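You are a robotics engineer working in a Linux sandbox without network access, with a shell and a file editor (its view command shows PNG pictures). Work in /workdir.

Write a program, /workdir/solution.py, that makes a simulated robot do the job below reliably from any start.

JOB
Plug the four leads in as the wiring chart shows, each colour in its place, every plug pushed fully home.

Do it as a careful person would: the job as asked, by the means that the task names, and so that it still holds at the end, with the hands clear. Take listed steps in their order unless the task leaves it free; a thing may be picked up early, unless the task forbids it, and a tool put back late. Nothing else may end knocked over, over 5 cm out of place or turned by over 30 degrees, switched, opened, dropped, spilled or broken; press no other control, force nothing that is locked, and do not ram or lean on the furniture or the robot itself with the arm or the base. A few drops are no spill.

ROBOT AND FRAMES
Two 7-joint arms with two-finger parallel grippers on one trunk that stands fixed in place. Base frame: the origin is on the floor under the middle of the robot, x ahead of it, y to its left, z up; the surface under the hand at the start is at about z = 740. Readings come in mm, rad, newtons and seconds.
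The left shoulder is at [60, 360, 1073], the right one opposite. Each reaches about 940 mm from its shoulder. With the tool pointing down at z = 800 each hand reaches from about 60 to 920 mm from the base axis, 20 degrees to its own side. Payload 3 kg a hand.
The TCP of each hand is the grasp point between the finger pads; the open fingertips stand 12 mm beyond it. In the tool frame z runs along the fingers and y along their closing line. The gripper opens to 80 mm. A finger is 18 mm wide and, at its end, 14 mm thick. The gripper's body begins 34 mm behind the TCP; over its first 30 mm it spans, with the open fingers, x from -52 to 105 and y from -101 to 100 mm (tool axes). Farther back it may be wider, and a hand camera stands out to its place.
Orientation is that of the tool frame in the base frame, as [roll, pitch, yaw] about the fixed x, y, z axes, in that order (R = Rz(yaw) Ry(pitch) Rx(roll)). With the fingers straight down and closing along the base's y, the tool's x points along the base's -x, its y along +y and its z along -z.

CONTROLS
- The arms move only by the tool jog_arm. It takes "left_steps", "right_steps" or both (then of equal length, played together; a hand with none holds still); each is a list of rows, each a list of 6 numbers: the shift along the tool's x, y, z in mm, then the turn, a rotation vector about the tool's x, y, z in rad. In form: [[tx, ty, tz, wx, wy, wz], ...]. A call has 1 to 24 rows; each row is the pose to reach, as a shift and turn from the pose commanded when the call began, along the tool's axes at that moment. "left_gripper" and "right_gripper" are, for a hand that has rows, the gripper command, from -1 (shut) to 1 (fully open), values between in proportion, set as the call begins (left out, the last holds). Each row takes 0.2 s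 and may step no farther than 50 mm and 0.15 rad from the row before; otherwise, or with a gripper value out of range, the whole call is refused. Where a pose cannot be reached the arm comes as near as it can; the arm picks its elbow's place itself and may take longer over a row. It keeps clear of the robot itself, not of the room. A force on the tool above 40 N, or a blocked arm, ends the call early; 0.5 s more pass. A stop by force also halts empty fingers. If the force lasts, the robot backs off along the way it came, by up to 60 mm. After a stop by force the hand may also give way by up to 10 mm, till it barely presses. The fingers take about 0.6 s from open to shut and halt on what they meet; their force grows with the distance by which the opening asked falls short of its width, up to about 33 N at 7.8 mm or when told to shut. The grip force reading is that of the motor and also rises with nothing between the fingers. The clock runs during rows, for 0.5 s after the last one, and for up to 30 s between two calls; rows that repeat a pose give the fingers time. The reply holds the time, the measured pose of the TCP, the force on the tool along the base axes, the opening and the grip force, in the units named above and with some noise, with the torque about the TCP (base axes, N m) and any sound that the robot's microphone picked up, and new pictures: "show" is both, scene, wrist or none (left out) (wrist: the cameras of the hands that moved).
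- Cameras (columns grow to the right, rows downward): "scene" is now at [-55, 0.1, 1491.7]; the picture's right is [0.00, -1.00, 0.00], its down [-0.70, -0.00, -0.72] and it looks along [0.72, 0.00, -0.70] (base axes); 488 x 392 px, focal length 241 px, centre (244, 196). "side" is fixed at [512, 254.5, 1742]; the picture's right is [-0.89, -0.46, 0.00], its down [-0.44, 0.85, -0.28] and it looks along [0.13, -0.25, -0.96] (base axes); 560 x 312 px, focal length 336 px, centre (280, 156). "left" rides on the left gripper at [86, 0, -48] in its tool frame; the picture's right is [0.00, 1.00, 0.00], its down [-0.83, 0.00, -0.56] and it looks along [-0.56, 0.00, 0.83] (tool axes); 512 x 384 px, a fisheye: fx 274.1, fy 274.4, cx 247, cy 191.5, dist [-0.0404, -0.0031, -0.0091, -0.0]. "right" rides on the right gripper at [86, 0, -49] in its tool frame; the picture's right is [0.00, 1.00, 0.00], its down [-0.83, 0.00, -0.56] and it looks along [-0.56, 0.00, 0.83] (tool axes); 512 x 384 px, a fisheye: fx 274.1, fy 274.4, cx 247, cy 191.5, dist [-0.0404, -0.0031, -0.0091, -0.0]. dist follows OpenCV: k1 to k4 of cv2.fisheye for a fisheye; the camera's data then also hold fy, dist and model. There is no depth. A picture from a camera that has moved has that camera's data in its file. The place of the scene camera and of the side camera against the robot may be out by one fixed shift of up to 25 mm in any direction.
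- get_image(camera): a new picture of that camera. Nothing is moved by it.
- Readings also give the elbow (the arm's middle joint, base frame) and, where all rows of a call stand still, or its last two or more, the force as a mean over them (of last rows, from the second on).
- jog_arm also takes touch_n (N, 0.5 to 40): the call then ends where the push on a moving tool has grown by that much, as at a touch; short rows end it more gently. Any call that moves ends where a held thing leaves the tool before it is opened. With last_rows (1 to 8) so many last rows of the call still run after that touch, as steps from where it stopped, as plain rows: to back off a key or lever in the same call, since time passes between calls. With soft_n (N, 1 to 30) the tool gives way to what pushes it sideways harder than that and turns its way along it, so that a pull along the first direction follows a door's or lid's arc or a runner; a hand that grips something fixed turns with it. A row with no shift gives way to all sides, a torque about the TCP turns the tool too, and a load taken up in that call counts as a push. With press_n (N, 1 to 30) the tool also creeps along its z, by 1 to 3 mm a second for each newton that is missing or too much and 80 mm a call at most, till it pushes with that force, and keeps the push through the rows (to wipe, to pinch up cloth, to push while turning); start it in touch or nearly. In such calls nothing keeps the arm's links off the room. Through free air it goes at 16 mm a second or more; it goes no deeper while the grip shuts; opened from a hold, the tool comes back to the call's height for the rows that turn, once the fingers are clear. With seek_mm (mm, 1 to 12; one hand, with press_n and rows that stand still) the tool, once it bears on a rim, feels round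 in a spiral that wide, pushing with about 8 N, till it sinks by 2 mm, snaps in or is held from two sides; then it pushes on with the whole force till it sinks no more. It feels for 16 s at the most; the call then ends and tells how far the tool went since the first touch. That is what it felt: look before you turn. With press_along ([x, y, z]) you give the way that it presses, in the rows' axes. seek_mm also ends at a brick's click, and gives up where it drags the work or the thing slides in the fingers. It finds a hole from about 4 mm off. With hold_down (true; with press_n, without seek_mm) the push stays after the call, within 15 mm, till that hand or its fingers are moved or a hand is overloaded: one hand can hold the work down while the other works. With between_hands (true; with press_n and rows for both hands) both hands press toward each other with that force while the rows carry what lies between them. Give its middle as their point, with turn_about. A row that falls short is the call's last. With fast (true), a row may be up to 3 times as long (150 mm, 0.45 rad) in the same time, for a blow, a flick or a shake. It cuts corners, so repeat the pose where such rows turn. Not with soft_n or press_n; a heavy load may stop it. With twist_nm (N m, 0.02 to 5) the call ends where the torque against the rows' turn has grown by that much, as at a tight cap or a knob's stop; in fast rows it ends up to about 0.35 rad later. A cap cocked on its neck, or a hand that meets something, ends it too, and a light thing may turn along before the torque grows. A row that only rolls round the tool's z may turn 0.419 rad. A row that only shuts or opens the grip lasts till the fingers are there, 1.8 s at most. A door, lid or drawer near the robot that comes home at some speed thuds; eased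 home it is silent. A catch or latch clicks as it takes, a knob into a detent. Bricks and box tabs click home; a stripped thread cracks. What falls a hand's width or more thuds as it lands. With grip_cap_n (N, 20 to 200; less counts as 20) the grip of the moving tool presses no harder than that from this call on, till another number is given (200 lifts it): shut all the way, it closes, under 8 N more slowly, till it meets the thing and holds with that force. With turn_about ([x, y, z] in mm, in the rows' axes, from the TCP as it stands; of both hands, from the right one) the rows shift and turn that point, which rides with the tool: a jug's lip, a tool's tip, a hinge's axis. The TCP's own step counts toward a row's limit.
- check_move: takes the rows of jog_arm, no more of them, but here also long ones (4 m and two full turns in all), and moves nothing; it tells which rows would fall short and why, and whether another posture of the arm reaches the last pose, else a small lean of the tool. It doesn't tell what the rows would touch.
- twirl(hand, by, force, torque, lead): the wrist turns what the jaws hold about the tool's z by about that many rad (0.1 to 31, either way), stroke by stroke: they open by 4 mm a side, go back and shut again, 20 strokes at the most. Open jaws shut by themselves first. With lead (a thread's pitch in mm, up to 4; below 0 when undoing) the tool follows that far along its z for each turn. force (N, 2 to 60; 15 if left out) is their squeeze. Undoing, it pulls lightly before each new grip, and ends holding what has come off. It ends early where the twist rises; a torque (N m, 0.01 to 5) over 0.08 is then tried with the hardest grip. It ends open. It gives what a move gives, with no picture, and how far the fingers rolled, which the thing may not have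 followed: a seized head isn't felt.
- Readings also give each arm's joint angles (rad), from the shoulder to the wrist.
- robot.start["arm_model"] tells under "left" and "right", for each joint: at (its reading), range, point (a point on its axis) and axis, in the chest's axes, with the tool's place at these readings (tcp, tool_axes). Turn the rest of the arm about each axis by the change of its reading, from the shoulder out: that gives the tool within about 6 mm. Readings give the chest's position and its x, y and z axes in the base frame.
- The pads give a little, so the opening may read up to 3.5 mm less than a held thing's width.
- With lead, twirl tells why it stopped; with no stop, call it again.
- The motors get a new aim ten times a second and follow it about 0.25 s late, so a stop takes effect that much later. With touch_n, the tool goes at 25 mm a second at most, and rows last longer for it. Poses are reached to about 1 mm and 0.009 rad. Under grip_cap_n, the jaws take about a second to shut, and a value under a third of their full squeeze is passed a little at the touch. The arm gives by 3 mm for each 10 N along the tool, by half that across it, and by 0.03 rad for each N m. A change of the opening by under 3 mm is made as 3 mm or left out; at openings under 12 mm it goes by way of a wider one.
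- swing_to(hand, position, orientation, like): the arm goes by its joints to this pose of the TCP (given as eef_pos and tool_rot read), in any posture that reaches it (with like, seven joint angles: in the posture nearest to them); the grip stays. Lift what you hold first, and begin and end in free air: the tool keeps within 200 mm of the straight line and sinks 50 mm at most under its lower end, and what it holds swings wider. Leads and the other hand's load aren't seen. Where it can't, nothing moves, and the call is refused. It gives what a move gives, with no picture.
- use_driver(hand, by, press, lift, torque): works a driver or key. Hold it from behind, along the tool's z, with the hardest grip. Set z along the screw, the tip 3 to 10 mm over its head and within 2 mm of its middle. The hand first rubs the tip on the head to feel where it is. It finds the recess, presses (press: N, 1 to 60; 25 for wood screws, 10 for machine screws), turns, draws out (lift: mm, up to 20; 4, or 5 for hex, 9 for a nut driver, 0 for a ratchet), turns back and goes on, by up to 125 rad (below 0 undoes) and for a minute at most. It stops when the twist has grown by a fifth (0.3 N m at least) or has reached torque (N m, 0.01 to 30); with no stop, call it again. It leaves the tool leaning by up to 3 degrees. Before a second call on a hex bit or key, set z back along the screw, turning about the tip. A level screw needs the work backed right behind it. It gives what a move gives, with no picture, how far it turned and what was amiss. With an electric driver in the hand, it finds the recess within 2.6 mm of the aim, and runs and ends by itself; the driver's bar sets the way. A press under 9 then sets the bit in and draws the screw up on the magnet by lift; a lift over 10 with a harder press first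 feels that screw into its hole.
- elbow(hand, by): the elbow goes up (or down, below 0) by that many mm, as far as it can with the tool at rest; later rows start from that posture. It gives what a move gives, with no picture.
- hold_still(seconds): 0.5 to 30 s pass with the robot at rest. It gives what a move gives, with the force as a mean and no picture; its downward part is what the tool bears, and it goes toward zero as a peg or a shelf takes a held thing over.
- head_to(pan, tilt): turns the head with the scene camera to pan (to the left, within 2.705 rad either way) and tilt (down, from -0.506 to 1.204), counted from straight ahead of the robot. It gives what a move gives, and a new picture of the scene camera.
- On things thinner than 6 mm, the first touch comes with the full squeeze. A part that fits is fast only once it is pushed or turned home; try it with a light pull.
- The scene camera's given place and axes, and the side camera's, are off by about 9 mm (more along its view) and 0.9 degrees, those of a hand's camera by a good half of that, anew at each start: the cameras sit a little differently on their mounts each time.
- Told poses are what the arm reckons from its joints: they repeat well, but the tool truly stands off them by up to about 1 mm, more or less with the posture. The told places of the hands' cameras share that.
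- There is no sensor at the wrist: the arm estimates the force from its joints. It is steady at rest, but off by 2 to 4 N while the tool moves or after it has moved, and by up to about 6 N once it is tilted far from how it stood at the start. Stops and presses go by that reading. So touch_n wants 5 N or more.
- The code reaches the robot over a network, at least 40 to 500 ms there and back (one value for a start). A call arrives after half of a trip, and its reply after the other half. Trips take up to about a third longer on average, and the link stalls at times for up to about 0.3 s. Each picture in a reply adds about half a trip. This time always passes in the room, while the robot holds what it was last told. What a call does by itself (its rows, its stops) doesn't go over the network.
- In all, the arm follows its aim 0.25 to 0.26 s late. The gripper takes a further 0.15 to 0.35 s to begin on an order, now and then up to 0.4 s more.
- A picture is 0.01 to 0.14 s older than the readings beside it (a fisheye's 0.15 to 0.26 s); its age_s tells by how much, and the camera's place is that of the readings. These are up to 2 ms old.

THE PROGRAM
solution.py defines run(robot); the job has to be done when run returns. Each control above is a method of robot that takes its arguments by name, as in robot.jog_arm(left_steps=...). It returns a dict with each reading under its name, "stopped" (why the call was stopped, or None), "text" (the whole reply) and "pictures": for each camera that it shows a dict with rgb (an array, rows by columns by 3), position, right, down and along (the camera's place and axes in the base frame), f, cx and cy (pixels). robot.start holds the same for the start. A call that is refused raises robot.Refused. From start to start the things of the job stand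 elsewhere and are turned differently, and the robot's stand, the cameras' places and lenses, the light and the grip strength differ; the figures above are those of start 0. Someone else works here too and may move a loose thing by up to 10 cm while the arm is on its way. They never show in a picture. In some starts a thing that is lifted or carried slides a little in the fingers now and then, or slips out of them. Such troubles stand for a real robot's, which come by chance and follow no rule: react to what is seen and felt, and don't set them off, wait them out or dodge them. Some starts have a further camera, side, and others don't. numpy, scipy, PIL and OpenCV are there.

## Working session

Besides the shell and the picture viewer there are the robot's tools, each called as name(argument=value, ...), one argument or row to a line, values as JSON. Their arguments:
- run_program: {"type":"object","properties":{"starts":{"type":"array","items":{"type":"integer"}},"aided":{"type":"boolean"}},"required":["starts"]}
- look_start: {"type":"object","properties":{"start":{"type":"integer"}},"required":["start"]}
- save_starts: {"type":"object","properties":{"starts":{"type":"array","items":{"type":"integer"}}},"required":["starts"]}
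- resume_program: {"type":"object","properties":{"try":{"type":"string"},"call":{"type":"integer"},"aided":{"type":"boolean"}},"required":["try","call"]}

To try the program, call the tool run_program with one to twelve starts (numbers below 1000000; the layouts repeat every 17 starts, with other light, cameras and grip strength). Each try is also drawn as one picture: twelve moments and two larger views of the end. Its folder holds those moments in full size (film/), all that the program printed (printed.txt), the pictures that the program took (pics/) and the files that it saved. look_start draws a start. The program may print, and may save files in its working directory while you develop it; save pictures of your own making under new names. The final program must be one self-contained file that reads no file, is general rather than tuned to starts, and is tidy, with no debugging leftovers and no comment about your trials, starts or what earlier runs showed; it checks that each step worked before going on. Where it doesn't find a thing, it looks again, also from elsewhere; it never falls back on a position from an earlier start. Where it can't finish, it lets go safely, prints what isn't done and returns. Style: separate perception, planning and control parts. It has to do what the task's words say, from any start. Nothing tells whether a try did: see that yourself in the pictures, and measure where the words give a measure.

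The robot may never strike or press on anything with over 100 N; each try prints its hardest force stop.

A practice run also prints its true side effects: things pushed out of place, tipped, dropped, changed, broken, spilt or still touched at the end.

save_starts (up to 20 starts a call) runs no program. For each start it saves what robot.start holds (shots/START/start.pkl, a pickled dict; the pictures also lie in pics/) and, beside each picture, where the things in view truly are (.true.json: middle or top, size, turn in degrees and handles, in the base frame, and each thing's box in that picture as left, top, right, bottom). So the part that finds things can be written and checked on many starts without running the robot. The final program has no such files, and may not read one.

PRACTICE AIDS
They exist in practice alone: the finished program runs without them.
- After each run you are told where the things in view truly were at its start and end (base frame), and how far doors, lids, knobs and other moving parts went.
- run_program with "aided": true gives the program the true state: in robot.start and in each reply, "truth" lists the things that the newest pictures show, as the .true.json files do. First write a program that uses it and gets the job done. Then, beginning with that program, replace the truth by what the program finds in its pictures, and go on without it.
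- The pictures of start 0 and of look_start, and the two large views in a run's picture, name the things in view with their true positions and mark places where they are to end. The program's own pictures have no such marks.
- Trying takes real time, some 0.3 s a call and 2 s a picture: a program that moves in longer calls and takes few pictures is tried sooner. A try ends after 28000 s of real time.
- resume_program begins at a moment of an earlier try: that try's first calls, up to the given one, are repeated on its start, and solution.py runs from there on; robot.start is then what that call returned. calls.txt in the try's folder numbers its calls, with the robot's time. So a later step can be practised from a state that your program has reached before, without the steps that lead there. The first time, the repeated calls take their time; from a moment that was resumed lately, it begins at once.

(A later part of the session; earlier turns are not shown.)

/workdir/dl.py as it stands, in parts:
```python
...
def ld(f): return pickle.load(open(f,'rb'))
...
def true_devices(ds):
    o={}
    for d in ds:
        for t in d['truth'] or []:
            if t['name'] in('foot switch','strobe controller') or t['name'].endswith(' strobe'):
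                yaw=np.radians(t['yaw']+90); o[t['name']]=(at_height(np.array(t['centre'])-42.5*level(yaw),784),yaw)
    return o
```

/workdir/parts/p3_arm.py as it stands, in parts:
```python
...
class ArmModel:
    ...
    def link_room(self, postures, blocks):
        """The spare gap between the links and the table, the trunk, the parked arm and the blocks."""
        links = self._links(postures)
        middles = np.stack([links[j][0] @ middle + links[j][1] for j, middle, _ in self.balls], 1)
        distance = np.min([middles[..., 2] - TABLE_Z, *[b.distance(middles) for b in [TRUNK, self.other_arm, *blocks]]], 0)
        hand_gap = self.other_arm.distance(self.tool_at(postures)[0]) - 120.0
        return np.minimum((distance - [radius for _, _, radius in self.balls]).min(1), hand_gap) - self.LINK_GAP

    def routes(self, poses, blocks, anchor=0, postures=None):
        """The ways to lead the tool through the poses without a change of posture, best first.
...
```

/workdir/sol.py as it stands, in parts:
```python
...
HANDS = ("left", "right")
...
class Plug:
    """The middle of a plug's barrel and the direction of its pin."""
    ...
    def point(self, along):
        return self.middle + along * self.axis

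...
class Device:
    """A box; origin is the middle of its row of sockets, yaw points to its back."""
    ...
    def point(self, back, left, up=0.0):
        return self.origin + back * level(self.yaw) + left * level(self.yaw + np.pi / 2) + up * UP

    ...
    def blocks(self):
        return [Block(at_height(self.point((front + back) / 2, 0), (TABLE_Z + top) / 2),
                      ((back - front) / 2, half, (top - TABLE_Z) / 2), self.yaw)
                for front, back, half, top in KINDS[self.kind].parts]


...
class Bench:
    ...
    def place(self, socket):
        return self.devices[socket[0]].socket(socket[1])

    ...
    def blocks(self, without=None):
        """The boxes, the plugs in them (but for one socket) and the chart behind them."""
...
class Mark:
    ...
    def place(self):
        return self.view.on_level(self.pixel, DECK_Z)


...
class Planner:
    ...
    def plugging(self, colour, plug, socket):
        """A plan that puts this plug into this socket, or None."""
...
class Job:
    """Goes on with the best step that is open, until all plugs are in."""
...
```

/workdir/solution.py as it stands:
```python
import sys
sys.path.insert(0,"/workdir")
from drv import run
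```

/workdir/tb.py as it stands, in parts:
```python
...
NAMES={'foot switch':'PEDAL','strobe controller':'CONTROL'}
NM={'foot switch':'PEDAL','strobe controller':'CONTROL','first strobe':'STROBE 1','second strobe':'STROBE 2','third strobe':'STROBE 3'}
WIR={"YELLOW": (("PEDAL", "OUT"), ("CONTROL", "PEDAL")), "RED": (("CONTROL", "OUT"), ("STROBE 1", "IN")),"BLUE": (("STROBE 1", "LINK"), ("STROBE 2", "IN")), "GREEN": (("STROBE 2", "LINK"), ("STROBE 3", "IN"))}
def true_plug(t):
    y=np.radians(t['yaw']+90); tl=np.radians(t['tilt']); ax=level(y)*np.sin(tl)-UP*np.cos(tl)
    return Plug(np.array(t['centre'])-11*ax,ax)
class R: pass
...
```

```bash
cd /workdir && cat parts/p2c_leads.py parts/p2d_hold.py; cat drv.py; cat use_drv.sh; cat build.py
```

```text
# ---- Leads

# The colours as (log red/green, log blue/green), less those of the table top.
COLOURS = {"YELLOW": (0.22, -1.05), "RED": (1.15, -0.15), "BLUE": (-0.38, 0.55), "GREEN": (-0.8, -0.7)}
LYING_Z = TABLE_Z + BARREL_RADIUS


def chroma(view):
    logs = np.log(blurred(view.rgb.astype(np.float32), 0.8) + 14.0)
    return logs[..., ::2] - logs[..., 1:2]


def table_cast(view, middle):
    """The hue of the table top around this point, as this camera sees it."""
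    grid = level_grid(at_height(middle, TABLE_Z), 0.0, 300.0, 300.0, 4.0)
    return np.median(view.sample(chroma(view), grid)[view.sample(view.clear, grid) > 0.5], 0)


def tint(view, colour):
    """How much of the colour each pixel has: about 1 on a thing of that colour."""
    hue, wanted = chroma(view) - view.camera.cast, np.array(COLOURS[colour], np.float32)
    along, across = hue @ wanted, hue @ np.array([-wanted[1], wanted[0]])
    return np.clip((along - np.abs(across)) / (wanted @ wanted), 0.0, 1.0)


def table_mask(view, blocks):
    """1 where the picture shows what lies on the table, 0 on the hand and the blocks."""
    mask = view.clear.copy()
    shares = np.array(list(itertools.product((-1, -0.5, 0, 0.5, 1), repeat=3)))
    for block in blocks:
        points = block.middle + (shares * (np.array(block.half) + 3.0)) @ rotation(UP * block.yaw).T
        points = points[(unit(points - view.position) @ view.axes[:, 2] > 0.0) & (points[:, 2] > TABLE_Z - 5)]
        if len(points):
            cv2.fillConvexPoly(mask, cv2.convexHull(view.project(points).astype(np.int32)), 0)
    return mask


def lying_plug(view, shade, place):
    """The plug whose barrel lies near this place, and how sure it is which end is its pin."""
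    step = 0.5
    for _ in range(3):
        grid = level_grid(place, 0.0, 64.0, 64.0, step)
        patch = blurred(view.sample(shade, grid), 0.7 / step)
        patch = cv2.morphologyEx(patch, cv2.MORPH_CLOSE, disc(11))      # over the shine
        solid = (patch > 0.5 * np.median(patch[56:73, 56:73])).astype(np.uint8)
        solid = cv2.morphologyEx(solid, cv2.MORPH_OPEN, disc(19))
        parts = cv2.connectedComponents(solid)[1]
        if not parts[64, 64]:
            return None, 0.0
        points = grid[parts == parts[64, 64]]
        place = points.mean(0)
    spread, axes = np.linalg.eigh(np.cov(points[:, :2].T))
    width, length = np.sqrt(12 * spread)
    if not (9.0 < width < 22.0 and 20.0 < length < 42.0):
        return None, 0.0
    plugs = [Plug(place, sign * np.r_[axes[:, 1], 0.0]) for sign in (1, -1)]
    votes = [pin_evidence(view, shade, plug) for plug in plugs]
    return plugs[int(np.argmax(votes))], abs(votes[0] - votes[1])


def pin_evidence(view, shade, plug):
    """Large if the cord leaves the plug behind its black boot and the pin stands out ahead."""
    def strip(image, start, end, half):
        middle = plug.point((start + end) / 2)
        return view.sample(image, level_grid(middle, yaw_of(plug.axis), end - start, 2 * half, 1.0))
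    cord = strip(shade, -46.0, -32.0, 9.0).max(1).mean() / strip(shade, -10.0, 10.0, 3.0).mean()
    boot = strip(view.grey, -25.0, -19.0, 4.0).min(1).mean()
    return min(cord, 0.7) - 0.5 * boot


def note_leads(bench, view, colours):
    """Puts what the picture shows of these leads in the place of what was known of that part
    of the table."""
    step, reach = 2.0, 500.0
    mask = table_mask(view, bench.blocks())
    inner = cv2.erode(view.clear, disc(17), borderValue=0) * mask
    grid = level_grid(at_height(view.position, LYING_Z), 0.0, 800.0, 800.0, step)

    def shown(points, image):
        seen = view.sample(image, points) > 0.5
        return seen & (np.linalg.norm(points - view.position, axis=-1) < reach)

    def whole(plug):
        return shown(np.array([[plug.point(-20.0), plug.point(17.0)]]), inner).all()

    for colour in colours:
        shade = tint(view, colour)
        top = view.sample(shade * mask, grid) * shown(grid, mask)
        thick = blurred(top, 5.0 / step)
        peaks = (thick > 0.47) & (thick == cv2.dilate(thick, np.ones((11, 11), np.uint8)))
        fits = [lying_plug(view, shade, place) for place in grid[peaks][np.argsort(-thick[peaks])]]
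        fresh = [plug for plug, sureness in fits if sureness > 0.15 and whole(plug)]
        plugs = []
        for plug in fresh + [plug for plug in bench.loose.get(colour, []) if not whole(plug)]:
            if all(flat_distance(plug.middle, other.middle) > 12.0 for other in plugs):
                plugs.append(plug)
        bench.loose[colour] = plugs[:2]
        points = grid[(top > 0.2) & (top > blurred(top, 6.0 / step) + 0.1)]
        old = bench.cords.get(colour, points[:0])
        bench.cords[colour] = np.vstack([points, old[~shown(old[None], mask)[0]] if len(old) else old])


def placed_in_height(plug, first, second, colour):
    """The plug, found in the first view as if it lay flat, where the second shows it to be; or None.
    Its cord may hold it off the table."""
    again, _ = lying_plug(second, tint(second, colour), plug.middle)
    if again is None:
        return None
    slopes = [(seen.middle - view.position) / (LYING_Z - view.position[2]) for seen, view in ((plug, first), (again, second))]
    parting = slopes[0] - slopes[1]
    rise = max((again.middle - plug.middle) @ parting / (parting @ parting + 0.02), 0.0)
    middle = again.middle + rise * slopes[1]
    return Plug(middle, plug.axis) if flat_distance(middle, plug.middle + rise * slopes[0]) < 6.0 else None


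# ---- The plug in the hand

def peak(values, places, near, within):
    """The place of the greatest value near this place, finer than the places' spacing."""
    fine = np.arange(near - within, near + within, 0.02)
    return fine[np.argmax(CubicSpline(places, values)(fine))]


def barrel_end(views, colour, grids, along, near):
    """Where the barrel's colour ends toward the pin, and the grids' column of its middle; or
    None if no barrel is there. The grids run along the plug in steps of FINE_STEP."""
    image = np.mean([view.sample(view.rgb.astype(np.float32), grid) for view, grid in zip(views, grids)], 0)
    hue = (image[..., ::2] - image[..., 1:2]) @ np.array(COLOURS[colour], np.float32)
    hue = cv2.morphologyEx(hue, cv2.MORPH_CLOSE, np.ones((1, 21), np.uint8))
    body = cv2.blur(hue, (round(13.0 / FINE_STEP) | 1, round(9.0 / FINE_STEP) | 1))
    column = body[np.abs(along - near + 8.0) < 8.0].mean(0).argmax()
    rim = peak(-gaussian_filter1d(hue[:, max(column - 18, 0):column + 19].mean(1), 0.4 / FINE_STEP, order=1), along, near, 11.0)
    behind = (along > rim - 12.0) & (along < rim - 2.0)
    shade = np.mean([view.sample(tint(view, colour), grid[behind]) for view, grid in zip(views, grids)], 0)
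    if shade[:, max(column - 22, 0):column + 23].mean() < 0.2:
        return None
    return rim, body[np.abs(along - rim + 6.0) < 1.0].mean(0).argmax()


def edge_directions(view, grid):
    """The picture's edges as complex numbers, whose angle is twice that of the edge's normal."""
    logs = blurred(np.log(view.sample(view.rgb.astype(np.float32), grid) + 12.0), 0.3 / FINE_STEP)
    down, right = np.gradient(logs, FINE_STEP, axis=(0, 1))
    return ((right + 1j * down) ** 2).sum(2) / ((right ** 2 + down ** 2).sum(2) + 0.002) ** 0.8


@cache
def tip_pattern():
    """The edge directions of a pin's round end, and against them those of a pin that goes on."""
    radius = 2.8
    down, right = np.mgrid[-32:33, -20:21] * FINE_STEP
    outward = right + 1j * np.maximum(down + radius, 0.0)
    outline = np.exp(-((np.abs(outward) - radius) / 0.5) ** 2 + 2j * np.angle(outward))
    sides = np.exp(-((np.abs(right) - radius) / 0.5) ** 2)
    pattern = np.where(down < -radius, 0.3, 1.0) * outline - 0.3 * sides * (down > 0)
    return pattern / np.abs(pattern).sum()


def pin_ends(views, colour, expected):
    """Where the two ends of collar and pin seem to lie along the plug that is expected in the
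    tool frame, from pictures with different things behind it; or None."""
    grid = plane_grid(expected.point(30.0), -expected.axis, np.array([0.0, 1.0, 0.0]), 84.0, 32.0, FINE_STEP)
    along, grids = (grid[:, 0] - expected.middle) @ expected.axis, [view.tool.to_base(grid) for view in views]
    found = barrel_end(views, colour, grids, along, BARREL_HALF)
    if found is None:
        return None
    rim, column = found
    edges = np.mean([edge_directions(view, grid) for view, grid in zip(views, grids)], 0)
    scores = cv2.filter2D(edges.real, -1, tip_pattern().real) + cv2.filter2D(edges.imag, -1, tip_pattern().imag)
    scores = scores[:, max(column - 5, 0):column + 6].max(1)
    tip = peak(scores, along, rim + 34.5, 7.0)
    return np.array([rim, tip]) if np.interp(tip, along, scores) > 0.12 else None


def seeming_ends(plug, expected, eye):
    """What pin_ends gives for this plug, seen from this eye."""
    def facing(axis):
        return np.array([axis[2], 0.0, -axis[0]])
    rays = np.array([plug.point(along) + radius * facing(plug.axis) - eye
                     for along, radius in ((BARREL_HALF, BARREL_RADIUS), (PIN_END, PIN_RADIUS))])
    reach = (expected.middle - eye) @ facing(expected.axis) / (rays @ facing(expected.axis))
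    return (eye + rays * reach[:, None] - expected.middle) @ expected.axis


def gauge_camera(view, colour, hold):
    """Learns from a plug that is gripped, and still lies flat, how long its pin looks."""
    seen = pin_ends([view], colour, hold)
    if seen is not None:
        excess = np.diff(seen - seeming_ends(hold, hold, view.camera.position))[0]
        if abs(excess) < 2.5:
            view.camera.pin_excess.append(excess)


def held_plug(views, colour, expected):
    """The plug in the tool frame, or None. It may have slid and turned between the fingers;
    the length that its pin seems to have tells how far that has come toward the camera."""
    seen, camera = pin_ends(views, colour, expected), views[0].camera
    if seen is None:
        return None
    seen[1] -= np.median(camera.pin_excess or [0.0])

    def moved(slide, turn):
        axis = rotation([0.0, turn, 0.0]) @ expected.axis
        return Plug(expected.point(GRIP_PLACE) + (slide - GRIP_PLACE) * axis, axis)

    def misfit(unknowns):
        error = seeming_ends(moved(*unknowns), expected, camera.position) - seen
        return [error[0], error[1] - error[0], unknowns[1] * 1.5]

    return moved(*least_squares(misfit, np.zeros(2)).x)


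def standing_height(view, colour, place):
    """How far the plug of this colour in the socket at this place stands above home, or None."""
    sight = place - view.position
    grid = plane_grid(place + 25.0 * UP, UP, level(yaw_of(sight) - np.pi / 2), 80.0, 24.0, FINE_STEP)
    along = SEATED_Z - grid[:, 0, 2]
    seeming = BARREL_HALF - BARREL_RADIUS * sight[2] / np.linalg.norm(sight[:2])
    found = barrel_end([view], colour, [grid], along, seeming - 7.0)
    return None if found is None else seeming - found[0]
"""aided driver: the real program with diagnostics from the truth"""
import sys,time
sys.path.insert(0,'/workdir')
import sol
from sol import *
from dev import Logged
from tb import NM,NAMES,WIR,true_plug
L=None
def plugs(c): return [t for t in L.truth or [] if t['name']==c.lower()+' plug']
def near(c,p):
    T=plugs(c)
    return min(T,key=lambda t:np.linalg.norm(t['centre']-p)) if T else None
def true_socket(sock):
    for t in L.truth or []:
        if NM.get(t['name'])==sock[0]:
            y=np.radians(t['yaw']+90); return Device(NAMES.get(t['name'],'STROBE'),at_height(np.array(t['centre'])-42.5*level(y),784),y).socket(sock[1])
def tag(): return f'[c{L.n} d{L.npic-1}]'
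def r1(v): return np.round(v,1)
H=sol.Handler
class DevHandler(H):
    def aim(s):
        p=s.plan; ref=s.bench.anchors(s.colour)
        print(tag(),s.colour,p.socket or ('move',p.grip.lean,p.grip.camera_ahead,(p.poses['rest'].position-(ref[0].middle if ref else 0))[:2].round()),p.hand,'cost %.1f'%p.route.cost,'yaw %.2f'%yaw_of(list(p.poses.values())[-1].axes[:,2]),'daring',s.planner.daring,'t',L.last['time'])
        H.aim(s); p=s.plan.plug; g=s.plan.poses['grip'].position; p=Plug(at_height(g-GRIP_PLACE*s.plan.grip.lean/LEAN*p.axis,p.middle[2] if g[2]<755 else g[2]),p.axis); t=near(s.colour,p.middle)
        if t:
            q=true_plug(t); d=np.array(t['centre'])-p.point(11)
            print('   aim',tag(),'err along %.1f across %.1f up %.1f yaw %.0f tilt %d'%(d@p.axis,d@np.cross(UP,p.axis),d[2],np.degrees(wrap(2*(yaw_of(q.axis)-yaw_of(p.axis)))/2),t['tilt']),*(['rel',(p.middle-ref[0].middle)[:2].round(),'dir %.0f'%np.degrees(yaw_of(p.axis))] if ref else []))
    def sight(s):
        try: H.sight(s)
        finally:
            if L.truth:
                t=near(s.colour,s.rig.pose(s.hand).position); pose=s.rig.pose(s.hand); ts=true_socket(s.plan.socket)
                if s.hold is not None and t:
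                    print('   sight',tag(),'theta %.1f'%np.degrees(np.arctan2(s.hold.axis[0],s.hold.axis[2])),'true tilt',t['tilt'],'centre err',r1(pose.to_tool(t['centre'])-s.hold.point(11)),'socket err',None if ts is None else r1((s.bench.place(s.plan.socket)-ts)[:2]),'w',s.rig.width(s.hand))
    def push_home(s):
        n=L.n; d=s.depth(); r=H.push_home(s)
        print('   push',tag(),'from %.1f'%d,'to %.1f'%s.depth(),'calls',L.n-n,r,s.rig.force(s.hand)); return r
    def enter(s,miss):
        n=L.n; r=H.enter(s,miss)
        if L.n-n>2 or not r: print('   enter calls',L.n-n,r,'depth %.1f'%s.depth())
        return r
    def plug_in(s):
        H.plug_in(s); t=near(s.colour,s.bench.place(s.plan.socket))
        if t: print('   end',tag(),t['centre'],t['tilt'])
sol.Handler=DevHandler
S=sol.Scout
class DevScout(S):
    def survey(s):
        S.survey(s); import pickle; pickle.dump({h:c.mount for h,c in s.rig.cameras.items()},open('mounts.pkl','wb'))
sol.Scout=DevScout
class DevJob(sol.Job):
    def step(s):
        try: sol.Job.step(s)
        except Setback as e:
            s.fails=getattr(s,'fails',0)+(3 if 'no plug' in str(e) else 1)
            if s.fails>7: raise Stop(str(e))
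            print(tag(),end=' '); raise
class Stop(Exception): pass
def run(robot):
    global L
    L=Logged(robot); j=DevJob(L)
    try: j.run()
    except Stop as e: print('STOP',e)
    print('DONE',len(j.bench.plugged),'t',L.last['time'],'calls',L.n,'pics',L.npic)
    L.get_image(camera='scene')
cd /workdir && python3 build.py && printf 'import sys\nsys.path.insert(0,"/workdir")\nfrom drv import run\n' > solution.py && python3 -c "import drv"
import glob,sys
src=''.join(open(f).read() for f in sorted(glob.glob('/workdir/parts/p*.py')))
open('/workdir/sol.py','w').write(src)
if len(sys.argv)>1: open('/workdir/solution.py','w').write(src)
```

```bash
cd /workdir && ls runs | tail -12; for s in 0 5 6 7; do echo == $s; cat runs/018_start$s/printed.txt | cut -c1-190; done; cat dev.py dl.py tb.py lg.py tt.py shs.py
```

```text
014_start9
015_start5
016_start0
016_start5
017_start0
017_start5
017_start6
017_start7
018_start0
018_start5
018_start6
018_start7
== 0
[c30 d9] YELLOW ('PEDAL', 'OUT') left cost 3.2 yaw 0.45 daring 0.0 t 52.0
   aim [c37 d11] err along -0.7 across 2.5 up 0.0 yaw -1 tilt 90
   sight [c56 d15] theta 45.1 true tilt 0 centre err [ 0.4  0.7 -0.4] socket err [ 2.6 -0.4] w 13.0
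   enter calls 3 True depth 18.5
   push [c61 d15] from 18.5 to 29.2 calls 2 True [-10.7   3.8  24.9]
   end [c65 d16] [870.0, 324.0, 792.0] 1
[c69 d17] YELLOW ('move', -0.3, False, array([-223.,   99.])) left cost 0.1 yaw -0.81 daring 0.0 t 111.7
   aim [c78 d19] err along 0.9 across -2.6 up 1.0 yaw 2 tilt 84 rel [-132.   43.] dir 132
[c91 d20] YELLOW ('CONTROL', 'PEDAL') left cost 0.5 yaw -0.15 daring 0.0 t 141.5
   aim [c97 d22] err along 0.1 across 1.0 up 0.0 yaw 1 tilt 90 rel [-188.   93.] dir 134
   sight [c111 d25] theta 46.2 true tilt 1 centre err [-0.3  2.3 -0.2] socket err [ 1.5 -0.6] w 13.2
   enter calls 3 True depth 19.1
   push [c116 d25] from 19.1 to 30.4 calls 2 True [-9.   2.4 24.7]
   end [c120 d26] [828.0, 213.0, 792.0] 1
[c120 d26] RED ('STROBE 1', 'IN') right cost 2.1 yaw -0.00 daring 0.0 t 179.2
   aim [c132 d28] err along 1.6 across -0.2 up 0.0 yaw -0 tilt 90
   sight [c153 d32] theta 44.8 true tilt 0 centre err [-0.3 -0.9  0.5] socket err [1.4 0.5] w 13.0
   push [c157 d32] from 10.3 to 29.9 calls 2 True [-6.3 -3.5 24.9]
   end [c160 d33] [808.0, 22.0, 792.0] 1
[c163 d34] RED ('move', -0.3, False, array([-232.,   52.])) left cost 0.2 yaw -1.02 daring 0.0 t 247.8
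   aim [c172 d36] err along 2.5 across -2.4 up 0.0 yaw -3 tilt 89 rel [-90.  32.] dir -157
[c186 d37] RED ('CONTROL', 'OUT') left cost 1.0 yaw -0.15 daring 0.0 t 289.6
   aim [c192 d39] err along -0.4 across 0.8 up 0.0 yaw -1 tilt 90 rel [-170.   34.] dir -156
   sight [c206 d42] theta 46.1 true tilt 1 centre err [-0.9  1.4 -0.1] socket err [ 0.4 -1.5] w 13.0
   push [c210 d42] from 10.6 to 30.9 calls 2 True [-5.7  4.7 26.4]
   end [c214 d43] [816.0, 134.0, 792.0] 1
[c214 d43] GREEN ('STROBE 2', 'LINK') right cost 1.6 yaw 0.60 daring 0.0 t 324.6
   aim [c226 d45] err along 1.7 across 0.7 up 0.0 yaw 0 tilt 90
   sight [c245 d49] theta 46.4 true tilt 1 centre err [-0.2 -0.6  0.6] socket err [-0.6  0.1] w 13.0
   push [c249 d49] from 10.7 to 30.0 calls 2 True [-4.1 -1.4 24.2]
   end [c252 d50] [820.0, -255.0, 792.0] 0
[c256 d51] GREEN ('move', -0.3, False, array([-237.,   22.])) right cost 0.3 yaw -0.89 daring 0.0 t 388.4
   aim [c264 d53] err along 0.0 across 0.1 up 1.0 yaw -4 tilt 86 rel [-131.   38.] dir -145
[c278 d54] GREEN ('STROBE 3', 'IN') right cost 1.2 yaw 0.15 daring 0.0 t 420.3
[c282 d55] Setback: the GREEN plug lies otherwise than was thought
[c282 d55] GREEN ('STROBE 3', 'IN') right cost 1.2 yaw 0.15 daring 0.0 t 427.1
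[c286 d56] Setback: the GREEN plug lies otherwise than was thought
[c286 d56] GREEN ('STROBE 3', 'IN') right cost 1.2 yaw 0.15 daring 0.0 t 432.9
[c290 d57] Setback: the GREEN plug lies otherwise than was thought
[c290 d57] GREEN ('STROBE 3', 'IN') right cost 1.2 yaw 0.15 daring 0.0 t 438.9
[c292 d58] Setback: the GREEN plug lies otherwise than was thought
[c292 d58] GREEN ('STROBE 3', 'IN') right cost 1.2 yaw 0.15 daring 0.0 t 440.2
[c296 d59] Setback: the GREEN plug lies otherwise than was thought
[c296 d59] GREEN ('STROBE 3', 'IN') right cost 1.2 yaw 0.15 daring 0.0 t 446.1
[c298 d60] Setback: the GREEN plug lies otherwise than was thought
[c298 d60] GREEN ('STROBE 3', 'IN') right cost 1.2 yaw 0.15 daring 0.0 t 447.6
[c302 d61] Setback: the GREEN plug lies otherwise than was thought
[c302 d61] GREEN ('STROBE 3', 'IN') right cost 1.2 yaw 0.15 daring 0.0 t 453.5
STOP the GREEN plug lies otherwise than was thought
DONE 5 t 454.9 calls 304 pics 63
== 5
[c30 d9] GREEN ('STROBE 2', 'LINK') right cost 2.4 yaw -0.00 daring 0.0 t 50.7
   aim [c39 d11] err along -0.4 across 0.6 up 0.0 yaw 1 tilt 90
   sight [c59 d15] theta 44.7 true tilt 1 centre err [-1.  -0.5 -0.9] socket err [0.1 0.2] w 13.0
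   push [c65 d15] from 11.3 to 32.9 calls 4 True [-3.1 -1.8 25.8]
   end [c68 d16] [735.0, -135.0, 792.0] 1
[c72 d17] GREEN ('move', -0.3, False, array([-245.,   13.])) right cost 0.1 yaw -0.05 daring 0.0 t 131.0
   aim [c80 d19] err along 0.1 across -0.4 up 1.0 yaw -7 tilt 81 rel [-143.  -33.] dir -159
[c93 d20] GREEN ('STROBE 3', 'IN') right cost 1.6 yaw -0.00 daring 0.0 t 161.2
[c96 d21] Setback: the GREEN plug lies otherwise than was thought
[c96 d21] GREEN ('STROBE 3', 'IN') right cost 1.6 yaw -0.00 daring 0.0 t 164.5
[c98 d22] Setback: the GREEN plug lies otherwise than was thought
[c98 d22] GREEN ('STROBE 3', 'IN') right cost 1.6 yaw -0.00 daring 0.0 t 166.1
[c100 d23] Setback: the GREEN plug lies otherwise than was thought
[c100 d23] GREEN ('STROBE 3', 'IN') right cost 1.6 yaw -0.00 daring 0.0 t 167.8
[c102 d24] Setback: the GREEN plug lies otherwise than was thought
[c102 d24] GREEN ('STROBE 3', 'IN') right cost 1.6 yaw -0.00 daring 0.0 t 169.4
[c104 d25] Setback: the GREEN plug lies otherwise than was thought
[c104 d25] GREEN ('STROBE 3', 'IN') right cost 1.6 yaw -0.00 daring 0.0 t 171.1
[c106 d26] Setback: the GREEN plug lies otherwise than was thought
[c106 d26] GREEN ('STROBE 3', 'IN') right cost 1.6 yaw -0.00 daring 0.0 t 172.7
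[c108 d27] Setback: the GREEN plug lies otherwise than was thought
[c108 d27] GREEN ('STROBE 3', 'IN') right cost 1.6 yaw -0.00 daring 0.0 t 174.3
STOP the GREEN plug lies otherwise than was thought
DONE 1 t 176.0 calls 110 pics 29
== 6
[c30 d9] YELLOW ('PEDAL', 'OUT') left cost 2.0 yaw -0.60 daring 0.0 t 58.2
   aim [c37 d11] err along 2.3 across 0.7 up 0.0 yaw 1 tilt 90
   sight [c55 d15] theta 45.6 true tilt 1 centre err [ 1.  -0.2  0.8] socket err [-0.  1.] w 13.2
   push [c59 d15] from 9.7 to 29.0 calls 2 True [-5.   1.8 24.3]
   end [c62 d16] [785.0, 307.0, 792.0] 0
[c66 d17] YELLOW ('move', -0.3, False, array([-219.,  108.])) left cost 0.1 yaw -0.46 daring 0.0 t 119.3
   aim [c74 d19] err along -2.0 across -0.5 up 0.0 yaw 0 tilt 90 rel [-97.  25.] dir 132
[c87 d20] YELLOW ('move', -0.3, False, array([-219.,  108.])) left cost 0.1 yaw -0.46 daring 0.0 t 153.8
   aim [c94 d22] err along -0.8 across 0.1 up 0.0 yaw 1 tilt 90 rel [-149.   54.] dir 115
[c107 d23] YELLOW ('CONTROL', 'PEDAL') left cost 0.7 yaw -0.15 daring 0.0 t 184.5
[c111 d24] Setback: the YELLOW plug lies otherwise than was thought
[c111 d24] YELLOW ('move', 0.3, True, array([-216.,  -71.])) left cost 0.2 yaw -2.42 daring 0.0 t 191.2
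   aim [c116 d26] err along 1.3 across 0.8 up 0.0 yaw 1 tilt 90 rel [-151.   56.] dir 115
[c129 d27] YELLOW ('CONTROL', 'PEDAL') left cost 1.4 yaw -0.15 daring 0.0 t 219.1
   aim [c135 d29] err along 1.4 across 1.4 up 0.0 yaw 1 tilt 90 rel [-201.  -61.] dir 175
   sight [c149 d32] theta 45.4 true tilt 1 centre err [1.6 0.1 1.2] socket err [0.5 0. ] w 13.2
   push [c153 d32] from 9.8 to 28.7 calls 2 True [-5.3  0.5 22.9]
   end [c156 d33] [768.0, 205.0, 792.0] 1
[c156 d33] RED ('CONTROL', 'OUT') right cost 1.0 yaw 0.60 daring 0.0 t 259.0
   aim [c167 d35] err along 1.9 across 0.8 up 0.0 yaw 1 tilt 90
   sight [c187 d39] theta 45.8 true tilt 0 centre err [ 0.5 -0.4  1.1] socket err [0.1 0.2] w 13.2
   push [c191 d39] from 9.6 to 28.8 calls 2 True [-2.7 -4.9 24.5]
   end [c195 d40] [753.0, 126.0, 792.0] 1
[c199 d41] RED ('move', -0.3, False, array([-239.,  -55.])) left cost 0.1 yaw 0.62 daring 0.0 t 329.4
   aim [c208 d43] err along -1.1 across -0.8 up 0.0 yaw 2 tilt 90 rel [-114.   25.] dir -146
[c221 d44] RED ('STROBE 1', 'IN') left cost 0.6 yaw -0.00 daring 0.0 t 366.4
   aim [c227 d46] err along 2.1 across 0.7 up 0.0 yaw -1 tilt 89 rel [-173.  -27.] dir -136
   sight [c242 d49] theta 44.5 true tilt 1 centre err [ 2.  -0.6  1.2] socket err [0.2 0.6] w 13.4
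   push [c246 d49] from 9.7 to 28.6 calls 2 True [-3.6  6.  23. ]
   end [c249 d50] [775.0, 12.0, 792.0] 0
[c249 d50] GREEN ('STROBE 2', 'LINK') right cost 2.7 yaw 0.60 daring 0.0 t 406.8
   aim [c261 d52] err along 2.5 across -0.2 up 0.0 yaw 0 tilt 90
   sight [c297 d56] theta 45.5 true tilt 1 centre err [ 1.6 -0.6  0.2] socket err [ 0.3 -0. ] w 13.0
   push [c301 d56] from 9.6 to 28.9 calls 2 True [-1.8  1.2 23.4]
   end [c304 d57] [760.0, -255.0, 792.0] 0
[c308 d58] GREEN ('move', -0.3, False, array([-234.,  -28.])) right cost 0.1 yaw 0.12 daring 0.0 t 492.0
   aim [c316 d60] err along 0.1 across -0.5 up 0.0 yaw -1 tilt 90 rel [-146.   21.] dir -149
[c329 d61] GREEN ('move', -0.3, False, array([-234.,  -28.])) right cost 0.2 yaw 0.12 daring 0.0 t 526.9
   aim [c337 d63] err along -0.2 across -0.2 up 0.0 yaw -0 tilt 90 rel [-136.    7.] dir -130
[c350 d64] GREEN ('move', 0.3, True, array([-231.,  -27.])) right cost 0.4 yaw -3.02 daring 0.0 t 562.9
   aim [c357 d66] err along 3.5 across 0.5 up 0.0 yaw -4 tilt 88 rel [-68. -88.] dir -82
[c369 d67] GREEN ('move', -0.3, False, array([-234.,  -28.])) right cost 0.2 yaw 0.12 daring 0.0 t 592.2
   aim [c380 d69] err along -0.2 across 0.1 up 0.0 yaw 0 tilt 90 rel [-153.   -4.] dir -132
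[c393 d70] GREEN ('move', -0.3, False, array([-234.,  -28.])) right cost 0.2 yaw 0.12 daring 0.0 t 631.9
   aim [c401 d72] err along -0.1 across -0.5 up 0.0 yaw -0 tilt 90 rel [-152.    9.] dir -136
[c414 d73] GREEN ('move', -0.3, False, array([-234.,  -28.])) right cost 0.2 yaw 0.12 daring 0.0 t 667.4
   aim [c422 d75] err along 0.5 across -0.4 up 0.0 yaw 0 tilt 90 rel [-153.   15.] dir -139
[c435 d76] GREEN ('move', -0.3, False, array([-234.,  -28.])) right cost 0.2 yaw 0.12 daring 0.0 t 702.9
   aim [c443 d78] err along -0.5 across 0.3 up 0.0 yaw -0 tilt 90 rel [-149.    8.] dir -134
[c456 d79] GREEN ('move', -0.3, False, array([-234.,  -28.])) right cost 0.2 yaw 0.12 daring 0.0 t 738.2
   aim [c464 d81] err along 0.4 across -0.6 up 0.0 yaw -2 tilt 90 rel [-151.    6.] dir -133
[c477 d82] GREEN ('STROBE 3', 'IN') right cost 1.0 yaw 0.15 daring 0.0 t 774.3
[c480 d83] Setback: the GREEN plug lies otherwise than was thought
[c480 d83] GREEN ('STROBE 3', 'IN') right cost 0.9 yaw 0.15 daring 0.0 t 778.0
[c482 d84] Setback: the GREEN plug lies otherwise than was thought
[c482 d84] GREEN ('STROBE 3', 'IN') right cost 1.0 yaw 0.15 daring 0.0 t 779.9
[c484 d85] Setback: the GREEN plug lies otherwise than was thought
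[c484 d85] GREEN ('STROBE 3', 'IN') right cost 1.0 yaw 0.15 daring 0.0 t 781.6
[c486 d86] Setback: the GREEN plug lies otherwise than was thought
[c486 d86] GREEN ('STROBE 3', 'IN') right cost 0.9 yaw 0.15 daring 0.0 t 783.4
[c488 d87] Setback: the GREEN plug lies otherwise than was thought
[c488 d87] GREEN ('STROBE 3', 'IN') right cost 1.0 yaw 0.15 daring 0.0 t 785.3
[c490 d88] Setback: the GREEN plug lies otherwise than was thought
[c490 d88] GREEN ('STROBE 3', 'IN') right cost 0.9 yaw 0.15 daring 0.0 t 787.1
STOP the GREEN plug lies otherwise than was thought
DONE 5 t 789.0 calls 492 pics 90
== 7
[c30 d9] GREEN ('STROBE 2', 'LINK') right cost 2.6 yaw 0.60 daring 0.0 t 57.6
   aim [c39 d11] err along 2.0 across 1.0 up 0.0 yaw -0 tilt 90
   sight [c66 d15] theta 45.9 true tilt 0 centre err [0.8 1.1 1.2] socket err [ 1.1 -1.7] w 13.2
   push [c70 d15] from 10.2 to 29.6 calls 2 True [-2.9  1.3 26.2]
   end [c73 d16] [721.0, -206.0, 792.0] 1
[c78 d17] GREEN ('move', -0.3, False, array([-232.,   55.])) right cost 0.2 yaw -0.23 daring 0.0 t 138.3
   aim [c88 d19] err along 0.5 across -1.8 up 0.0 yaw -0 tilt 90 rel [-125.   15.] dir -139
[c102 d20] GREEN ('move', -0.3, False, array([-232.,   55.])) right cost 0.2 yaw -0.23 daring 0.0 t 177.5
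   aim [c110 d22] err along -0.9 across -1.1 up 0.0 yaw -2 tilt 90 rel [-138.   59.] dir -152
[c123 d23] GREEN ('move', -0.3, False, array([-232.,   55.])) right cost 0.2 yaw -0.23 daring 0.0 t 211.9
   aim [c131 d25] err along 0.6 across -1.7 up 0.0 yaw -0 tilt 90 rel [-136.   65.] dir -156
[c144 d26] GREEN ('STROBE 3', 'IN') right cost 1.3 yaw 0.15 daring 0.0 t 246.4
[c147 d27] Setback: the GREEN plug lies otherwise than was thought
[c147 d27] GREEN ('STROBE 3', 'IN') right cost 1.2 yaw 0.15 daring 0.0 t 250.5
[c149 d28] Setback: the GREEN plug lies otherwise than was thought
[c149 d28] GREEN ('STROBE 3', 'IN') right cost 1.2 yaw 0.15 daring 0.0 t 252.5
[c151 d29] Setback: the GREEN plug lies otherwise than was thought
[c151 d29] GREEN ('STROBE 3', 'IN') right cost 1.2 yaw 0.15 daring 0.0 t 254.3
[c153 d30] Setback: the GREEN plug lies otherwise than was thought
[c153 d30] GREEN ('STROBE 3', 'IN') right cost 1.2 yaw 0.15 daring 0.0 t 256.3
[c155 d31] Setback: the GREEN plug lies otherwise than was thought
[c155 d31] GREEN ('STROBE 3', 'IN') right cost 1.2 yaw 0.15 daring 0.0 t 258.3
[c157 d32] Setback: the GREEN plug lies otherwise than was thought
[c157 d32] GREEN ('STROBE 3', 'IN') right cost 1.2 yaw 0.15 daring 0.0 t 260.2
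[c159 d33] Setback: the GREEN plug lies otherwise than was thought
[c159 d33] GREEN ('STROBE 3', 'IN') right cost 1.2 yaw 0.15 daring 0.0 t 262.1
STOP the GREEN plug lies otherwise than was thought
DONE 1 t 264.2 calls 161 pics 35
"""dev helpers: logging wrapper around the robot"""
import pickle,numpy as np,time
np.set_printoptions(precision=2,suppress=True,linewidth=170)
class Logged:
    def __init__(s,robot,verbose=True):
        s.r=robot; s.start=robot.start; s.Refused=robot.Refused; s.last=robot.start; s.n=0; s.truth=robot.start.get('truth'); s.f=open('log.txt','w'); s.npic=0
        pickle.dump({k:({c:{a:b for a,b in p.items() if a!='rgb'} for c,p in v.items()} if k=='pictures' else v) for k,v in robot.start.items()},open('start.pkl','wb'))
    def __getattr__(s,name):
        def f(**k):
            s.n+=1
            try: r=getattr(s.r,name)(**k)
            except s.Refused as e:
                print(s.n,name,'REFUSED',e,file=s.f,flush=True); raise
            if r.get('truth') is not None: s.truth=r['truth']
            if 'left_eef_pos' in r:
                s.last=r
                h=k.get('hand') or ('left' if 'left_steps' in k else 'right' if 'right_steps' in k else None)
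                ex=[l[:500] for l in r['text'].split('\n') if not l.startswith(('left_','right_','chest','head ','time','left joints','right joints','stops so far','truth'))]
                o={a:b for a,b in k.items() if a in('touch_n','press_n','seek_mm','left_gripper','right_gripper','soft_n')}
                if h: print(s.n,name,h[0],f"t={r['time']} p={r[h+'_eef_pos']} F={r[h+'_contact_force']} w={r[h+'_width']} q={np.array(r[h+'_joint angles'])}",
                    ('dq=%.2f'%np.abs(np.array(k['like'])-r[h+'_joint angles']).max()) if 'like' in k else '',o or '',ex or '',file=s.f,flush=True)
                else: print(s.n,name,r['time'],ex or '',file=s.f,flush=True)
            for c,p in (r.get('pictures') or {}).items():
                pickle.dump({'pic':p,'cam':c,'call':s.n,'truth':r.get('truth'),'state':{a:b for a,b in s.last.items() if a not in('pictures','text','truth','arm_model')}},open(f'd{s.npic}.pkl','wb'))
                print(s.n,name,c,f'd{s.npic}',file=s.f,flush=True); s.npic+=1
            return r
        return f
import pickle,glob,sys,os,time
from sol import *
from mont import mont
np.set_printoptions(precision=2,suppress=True,linewidth=170)
def ld(f): return pickle.load(open(f,'rb'))
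def gam(im,g): return (255*(im/255.)**g).astype(np.uint8)
def tool(d):
    h=d['cam']; s=d['state']
    return Pose(np.array(s[h+'_eef_pos']),Rotation.from_euler('xyz',s[h+'_tool_rot']).as_matrix())
def camera(d): return Camera(d['pic'],tool(d))
def view(d,cam=None): return View(d['pic'],cam or camera(d),tool(d),d['state'][d['cam']+'_width'])
def cameras(ds): return {h:camera(next(d for d in ds if d['cam']==h)) for h in HANDS}
S8=[0,2,4,5,9,11,13,16,120,122,128,130]
def survey(s): return [ld(f'/workdir/runs/008_start{s}/d{n}.pkl') for n in range(12)]
def true_devices(ds):
    o={}
    for d in ds:
        for t in d['truth'] or []:
            if t['name'] in('foot switch','strobe controller') or t['name'].endswith(' strobe'):
                yaw=np.radians(t['yaw']+90); o[t['name']]=(at_height(np.array(t['centre'])-42.5*level(yaw),784),yaw)
    return o
from dl import *
NAMES={'foot switch':'PEDAL','strobe controller':'CONTROL'}
NM={'foot switch':'PEDAL','strobe controller':'CONTROL','first strobe':'STROBE 1','second strobe':'STROBE 2','third strobe':'STROBE 3'}
WIR={"YELLOW": (("PEDAL", "OUT"), ("CONTROL", "PEDAL")), "RED": (("CONTROL", "OUT"), ("STROBE 1", "IN")),"BLUE": (("STROBE 1", "LINK"), ("STROBE 2", "IN")), "GREEN": (("STROBE 2", "LINK"), ("STROBE 3", "IN"))}
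def true_plug(t):
    y=np.radians(t['yaw']+90); tl=np.radians(t['tilt']); ax=level(y)*np.sin(tl)-UP*np.cos(tl)
    return Plug(np.array(t['centre'])-11*ax,ax)
class R: pass
def job_for(s):
    ds=survey(s); r=R(); r.start=ld(f'runs/008_start{s}/start.pkl'); r.start["pictures"]={h:ds[0]["pic"] for h in HANDS}; j=Job(r); b=j.bench
    for n,(p,y) in true_devices(ds).items(): b.devices[NM[n]]=Device(NAMES.get(n,'STROBE'),p,y,NM[n])
    b.wiring=WIR
    cams=cameras(ds)
    for h in HANDS: cams[h].mount=ld('mounts.pkl')[s][h]
    for n in (0,2,3,4,1,6,8,9,10,7):
        v=view(ds[n],cams[ds[n]['cam']])
        if v.camera.cast is None: v.camera.cast=table_cast(v,np.array([560,v.position[1]*.7,0]))
        note_leads(b,v,COLOURS)
    return j
import sys,re
d,a=sys.argv[1],int(sys.argv[2]); b=int(sys.argv[3]) if len(sys.argv)>3 else 9999
for l in open(f'runs/{d}/log.txt'):
    m=re.match(r'\d+',l)
    if m and a<=int(m[0])<=b:
        if '-q' not in sys.argv: l=re.sub(r' q=\[.*?\]','',l)
        print(l.rstrip().replace('jog_arm','jog').replace('get_image','img')[:230])
from dl import *
d,c=sys.argv[1],sys.argv[2]; a=int(sys.argv[3]); b=int(sys.argv[4]) if len(sys.argv)>4 else 999
for n in range(a,b+1):
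    try: p=ld(f'runs/{d}/d{n}.pkl')
    except: break
    print(f"d{n} c{p['call']}",np.round(p['state'][p['cam']+'_eef_pos']),[([int(v) for v in t['centre']],int(wrap(np.radians(t['yaw']+90))*57.3),t['tilt']) for t in p['truth'] or [] if t['name']==c+' plug'],[[[int(v) for v in k] for k in t['corners']] for t in p['truth'] or [] if t['name']==c+' lead'] if '-c' in sys.argv else '')
from dl import *
ims=[];L=[]
box=eval(os.environ.get('BOX','(70,260,80,330)'))
for a in sys.argv[1:]:
    d,ns=a.split(':')
    N=len(glob.glob(f'runs/{d}/d*.pkl'))
    for n in map(int,ns.split(',')):
        n%=N; p=ld(f'runs/{d}/d{n}.pkl'); im=p['pic']['rgb']
        if p['cam']=='scene': im=cv2.resize(gam(im,.6)[box[0]:box[1],box[2]:box[3]],(512,384),interpolation=cv2.INTER_CUBIC)
        else: im=gam(im,.7)[::-1,::-1]
        ims.append(im); L.append(f"{d[4:]} d{n} c{p['call']}")
mont(ims,'v/a.png',int(os.environ.get('C',4)),float(os.environ.get('Z',.75)),L)
```

```bash
cd /workdir && python3 lg.py 018_start5 88 100 -q; python3 shs.py 018_start0:55,-1 018_start5:21,-1 018_start6:70,-1 018_start7:27,-1
```

```text
88 jog r t=154.5 p=[489.4, -122.7, 754.2] F=[0.2, 0.7, 1.8] w=30.0 q=[-0.64  0.94  1.01  2.34 -1.82  0.79 -1.34]  {'right_gripper': -0.25}
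89 jog r t=155.6 p=[489.4, -121.9, 803.9] F=[0.2, 0.8, -0.5] w=30.0 q=[-0.72  0.83  1.13  2.4  -1.68  0.79 -1.41]
90 swing_to r t=157.9 p=[569.4, -161.0, 857.5] F=[-0.5, -0.9, -1.0] w=30.0 q=[-0.64  0.73  1.1   2.13 -1.07  1.01 -0.35] dq=0.00
91 swing_to r t=160.0 p=[594.4, -134.5, 954.8] F=[0.3, -0.3, -0.7] w=30.0 q=[-0.56  0.64  1.08  1.85 -0.47  1.24  0.71] dq=0.01
92 jog r t=161.2 p=[594.3, -134.9, 954.8] F=[0.5, -1.3, -0.5] w=80.0 q=[-0.56  0.64  1.08  1.85 -0.47  1.23  0.71]  {'right_gripper': 1.0}
93 img right d20
94 swing_to r t=163.3 p=[554.7, -117.4, 847.6] F=[1.3, 0.6, 0.3] w=80.0 q=[-0.24  1.08  0.93  1.43 -0.52  1.78  0.52] dq=0.05
95 jog r t=164.5 p=[554.6, -117.5, 847.5] F=[1.1, 0.4, 0.1] w=60.0 q=[-0.24  1.08  0.93  1.43 -0.52  1.78  0.52]  {'right_gripper': 0.5}
96 img right d21
97 swing_to r t=166.1 p=[553.3, -117.3, 847.8] F=[2.5, -0.2, 0.8] w=60.0 q=[-0.24  1.08  0.93  1.44 -0.52  1.78  0.52] dq=0.05
98 img right d22
99 swing_to r t=167.8 p=[553.3, -117.3, 847.8] F=[2.5, -0.2, 1.0] w=60.0 q=[-0.24  1.08  0.93  1.44 -0.52  1.78  0.52] dq=0.05
100 img right d23
```

View /workdir/v/a.png

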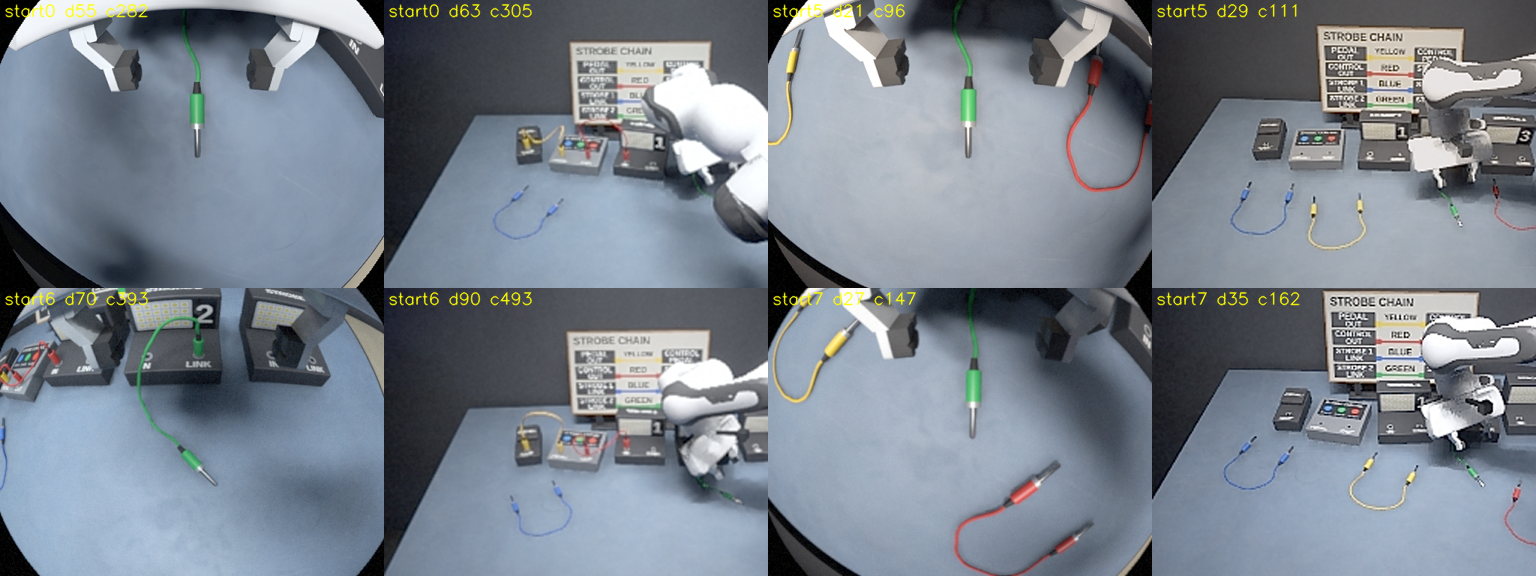

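```bash
cd /workdir && python3 build.py && cat ev_leads.py | head -40; cat > rb.py <<'EOF'
"""bench from a run's truth"""
from tb import *
def job_at(run,n):
    ds=[ld(f'runs/{run}/d{i}.pkl') for i in range(n+1)]
    r=R(); r.start=ld(f'runs/{run}/start.pkl')
    for h in HANDS: r.start['pictures'][h]['rgb']=None
    j=Job(r); b=j.bench
    for nme,(p,y) in true_devices(ds).items(): b.devices[NM[nme]]=Device(NAMES.get(nme,'STROBE'),p,y,NM[nme])
    b.wiring=WIR
    for c in WIR: b.loose[c]=[]; b.cords[c]=np.zeros((0,3))
    return j,ds
EOF
cat > t1.py <<'EOF'
from rb import *
j,ds=job_at('018_start5',21); b=j.bench
m=j.rig.models['right']; print(m.low,m.high)
b.plugged={('STROBE 2','LINK')}
t=[t for t in ds[21]['truth'] if t['name']=='green plug']; print(t)
p=[true_plug(x) for x in t if x['tilt']>60][0]; print(p, p.middle-b.place(('STROBE 2','LINK')))
if p.axis[0]>0: p=Plug(p.point(22),-p.axis)
b.loose['GREEN']=[p]
plan=j.planner.plugging('GREEN',p,('STROBE 3','IN'))
print(plan.route.cost, plan.route.postures)
print(m.link_room(plan.route.postures,b.blocks(plan.socket)))
q=np.array(ds[21]['state']['right_joint angles']); print(q)
m.LINK_GAP=-100
rs=m.routes(list(plan.poses.values()),b.blocks(plan.socket),0,q[None])
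if rs: print(rs[0].postures, m.link_room(rs[0].postures,b.blocks(plan.socket))-115)
EOF
python3 t1.py
```

```text
"""score note_leads on logged pictures"""
from tb import *
import sol
def runinfo(r):
    ds=[]; n=0
    while os.path.exists(f'runs/{r}/d{n}.pkl'): ds.append(ld(f'runs/{r}/d{n}.pkl')); n+=1
    s=int(r.split('start')[1]); M=ld('mounts.pkl')
    if int(r[:3])>15 and not os.path.exists(f'runs/{r}/mounts.pkl'):
        cams=cameras(ds); marks=[]
        for d in ds[:10]:
            v=view(d,cams[d['cam']]); marks+=find_marks(v,np.array([770.,v.position[1]*.7,0]),640.,BOX_YAWS)
        calibrate(group_marks(marks)); pickle.dump({h:cams[h].mount for h in HANDS},open(f'runs/{r}/mounts.pkl','wb'))
    if os.path.exists(f'runs/{r}/mounts.pkl'): M={s:ld(f'runs/{r}/mounts.pkl')}
    cams=cameras(ds)
    for h in HANDS: cams[h].mount=M[s][h].copy()
    b=Bench(); b.wiring=WIR
    for n,(p,y) in true_devices(ds).items(): b.devices[NM[n]]=Device(NAMES.get(n,'STROBE'),p,y,NM[n])
    for d in ds:
        if d['cam'] in cams and cams[d['cam']].cast is None:
            v=view(d,cams[d['cam']]); v.camera.cast=table_cast(v,np.array([560,v.position[1]*.8,0]))
    return ds,cams,b
def score(runs,verbose=True):
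    tot=0; miss=[]; errs=[]; false=[]
    for r in runs:
        ds,cams,b=runinfo(r)
        for n,d in enumerate(ds):
            if d['cam'] not in cams: continue
            v=view(d,cams[d['cam']])
            if v.opening<20 or v.axes[2,2]>-.6 or v.tool.position[2]<790: continue
            b.loose={}; b.cords={}; note_leads(b,v,COLOURS)
            inner=cv2.erode(table_mask(v,b.blocks()),np.ones((31,31),np.uint8),borderValue=0)
            for c in COLOURS:
                T=[true_plug(t) for t in d['truth'] if t['name']==c.lower()+' plug']
                for i,p in enumerate(T):
                    o=Plug(p.point(11)+11*p.axis*[1,1,-1],p.axis*[-1,-1,1])
                    if n>12 and any(flat_distance(q.middle,o.middle)<10 for q in b.loose[c]): T[i]=o
                for p in T:
                    if p.middle[2]>765: continue
                    f=[q for q in b.loose[c] if flat_distance(q.middle,p.middle)<15]
                    dist=np.linalg.norm(p.middle-v.position)
[-2.86 -1.73 -2.86  0.1  -2.86 -0.58 -3.65] [2.86 1.73 2.86 2.85 2.86 3.12 2.08]
[{'name': 'green plug', 'centre': [522.0, -127.0, 747.0], 'size': [14.0, 14.0, 76.0], 'yaw': -74.0, 'tilt': 90, 'foot_top_z': [738.0, 757.0]}, {'name': 'green plug', 'centre': [735.0, -135.0, 792.0], 'size': [14.0, 14.0, 76.0], 'yaw': 88.0, 'tilt': 0, 'foot_top_z': [754.0, 830.0]}]
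Plug(middle=array([ 511.43, -130.03,  747.  ]), axis=array([ 0.96,  0.28, -0.  ])) [-223.38    5.22  -37.  ]
1.3974934356022146 [[ 0.03  0.87  0.5   1.46 -0.2   1.67  0.32]
 [ 0.03  0.89  0.5   1.51 -0.21  1.62  0.32]
 [ 0.03  0.91  0.49  1.54 -0.22  1.56  0.32]
 [ 0.05  0.99  0.47  1.51 -0.24  1.51  0.32]
 [ 0.03  0.92  0.48  1.54 -0.22  1.55  0.32]
 [ 0.02  0.86  0.5   1.56 -0.21  1.59  0.32]
 [ 0.01  0.8   0.52  1.56 -0.19  1.64  0.32]
 [-0.1   0.61  0.55  1.8  -0.22  1.34  0.25]
 [-0.2   0.44  0.58  2.01 -0.23  1.03  0.17]
 [-0.31  0.31  0.6   2.19 -0.22  0.7   0.07]
 [-0.39  0.27  0.6   2.34 -0.21  0.33 -0.03]
 [-0.5   0.32  0.63  2.43 -0.2  -0.04 -0.16]
 [-0.64  0.46  0.68  2.46 -0.27 -0.39 -0.28]
 [-0.54  0.54  0.61  2.41 -0.22 -0.43 -0.33]
 [-0.48  0.62  0.55  2.36 -0.19 -0.46 -0.37]
 [-0.42  0.67  0.52  2.28 -0.16 -0.44 -0.39]
 [-0.36  0.72  0.5   2.2  -0.13 -0.42 -0.41]
 [-0.33  0.82  0.46  2.15 -0.13 -0.47 -0.43]]
[ 78.3   62.03  49.96  29.1   46.24  67.04  92.01 127.77 121.15 108.21 110.7  133.31 181.02 160.47 136.34 126.43 108.79  74.63]
[-0.24  1.08  0.93  1.43 -0.52  1.78  0.52]
```

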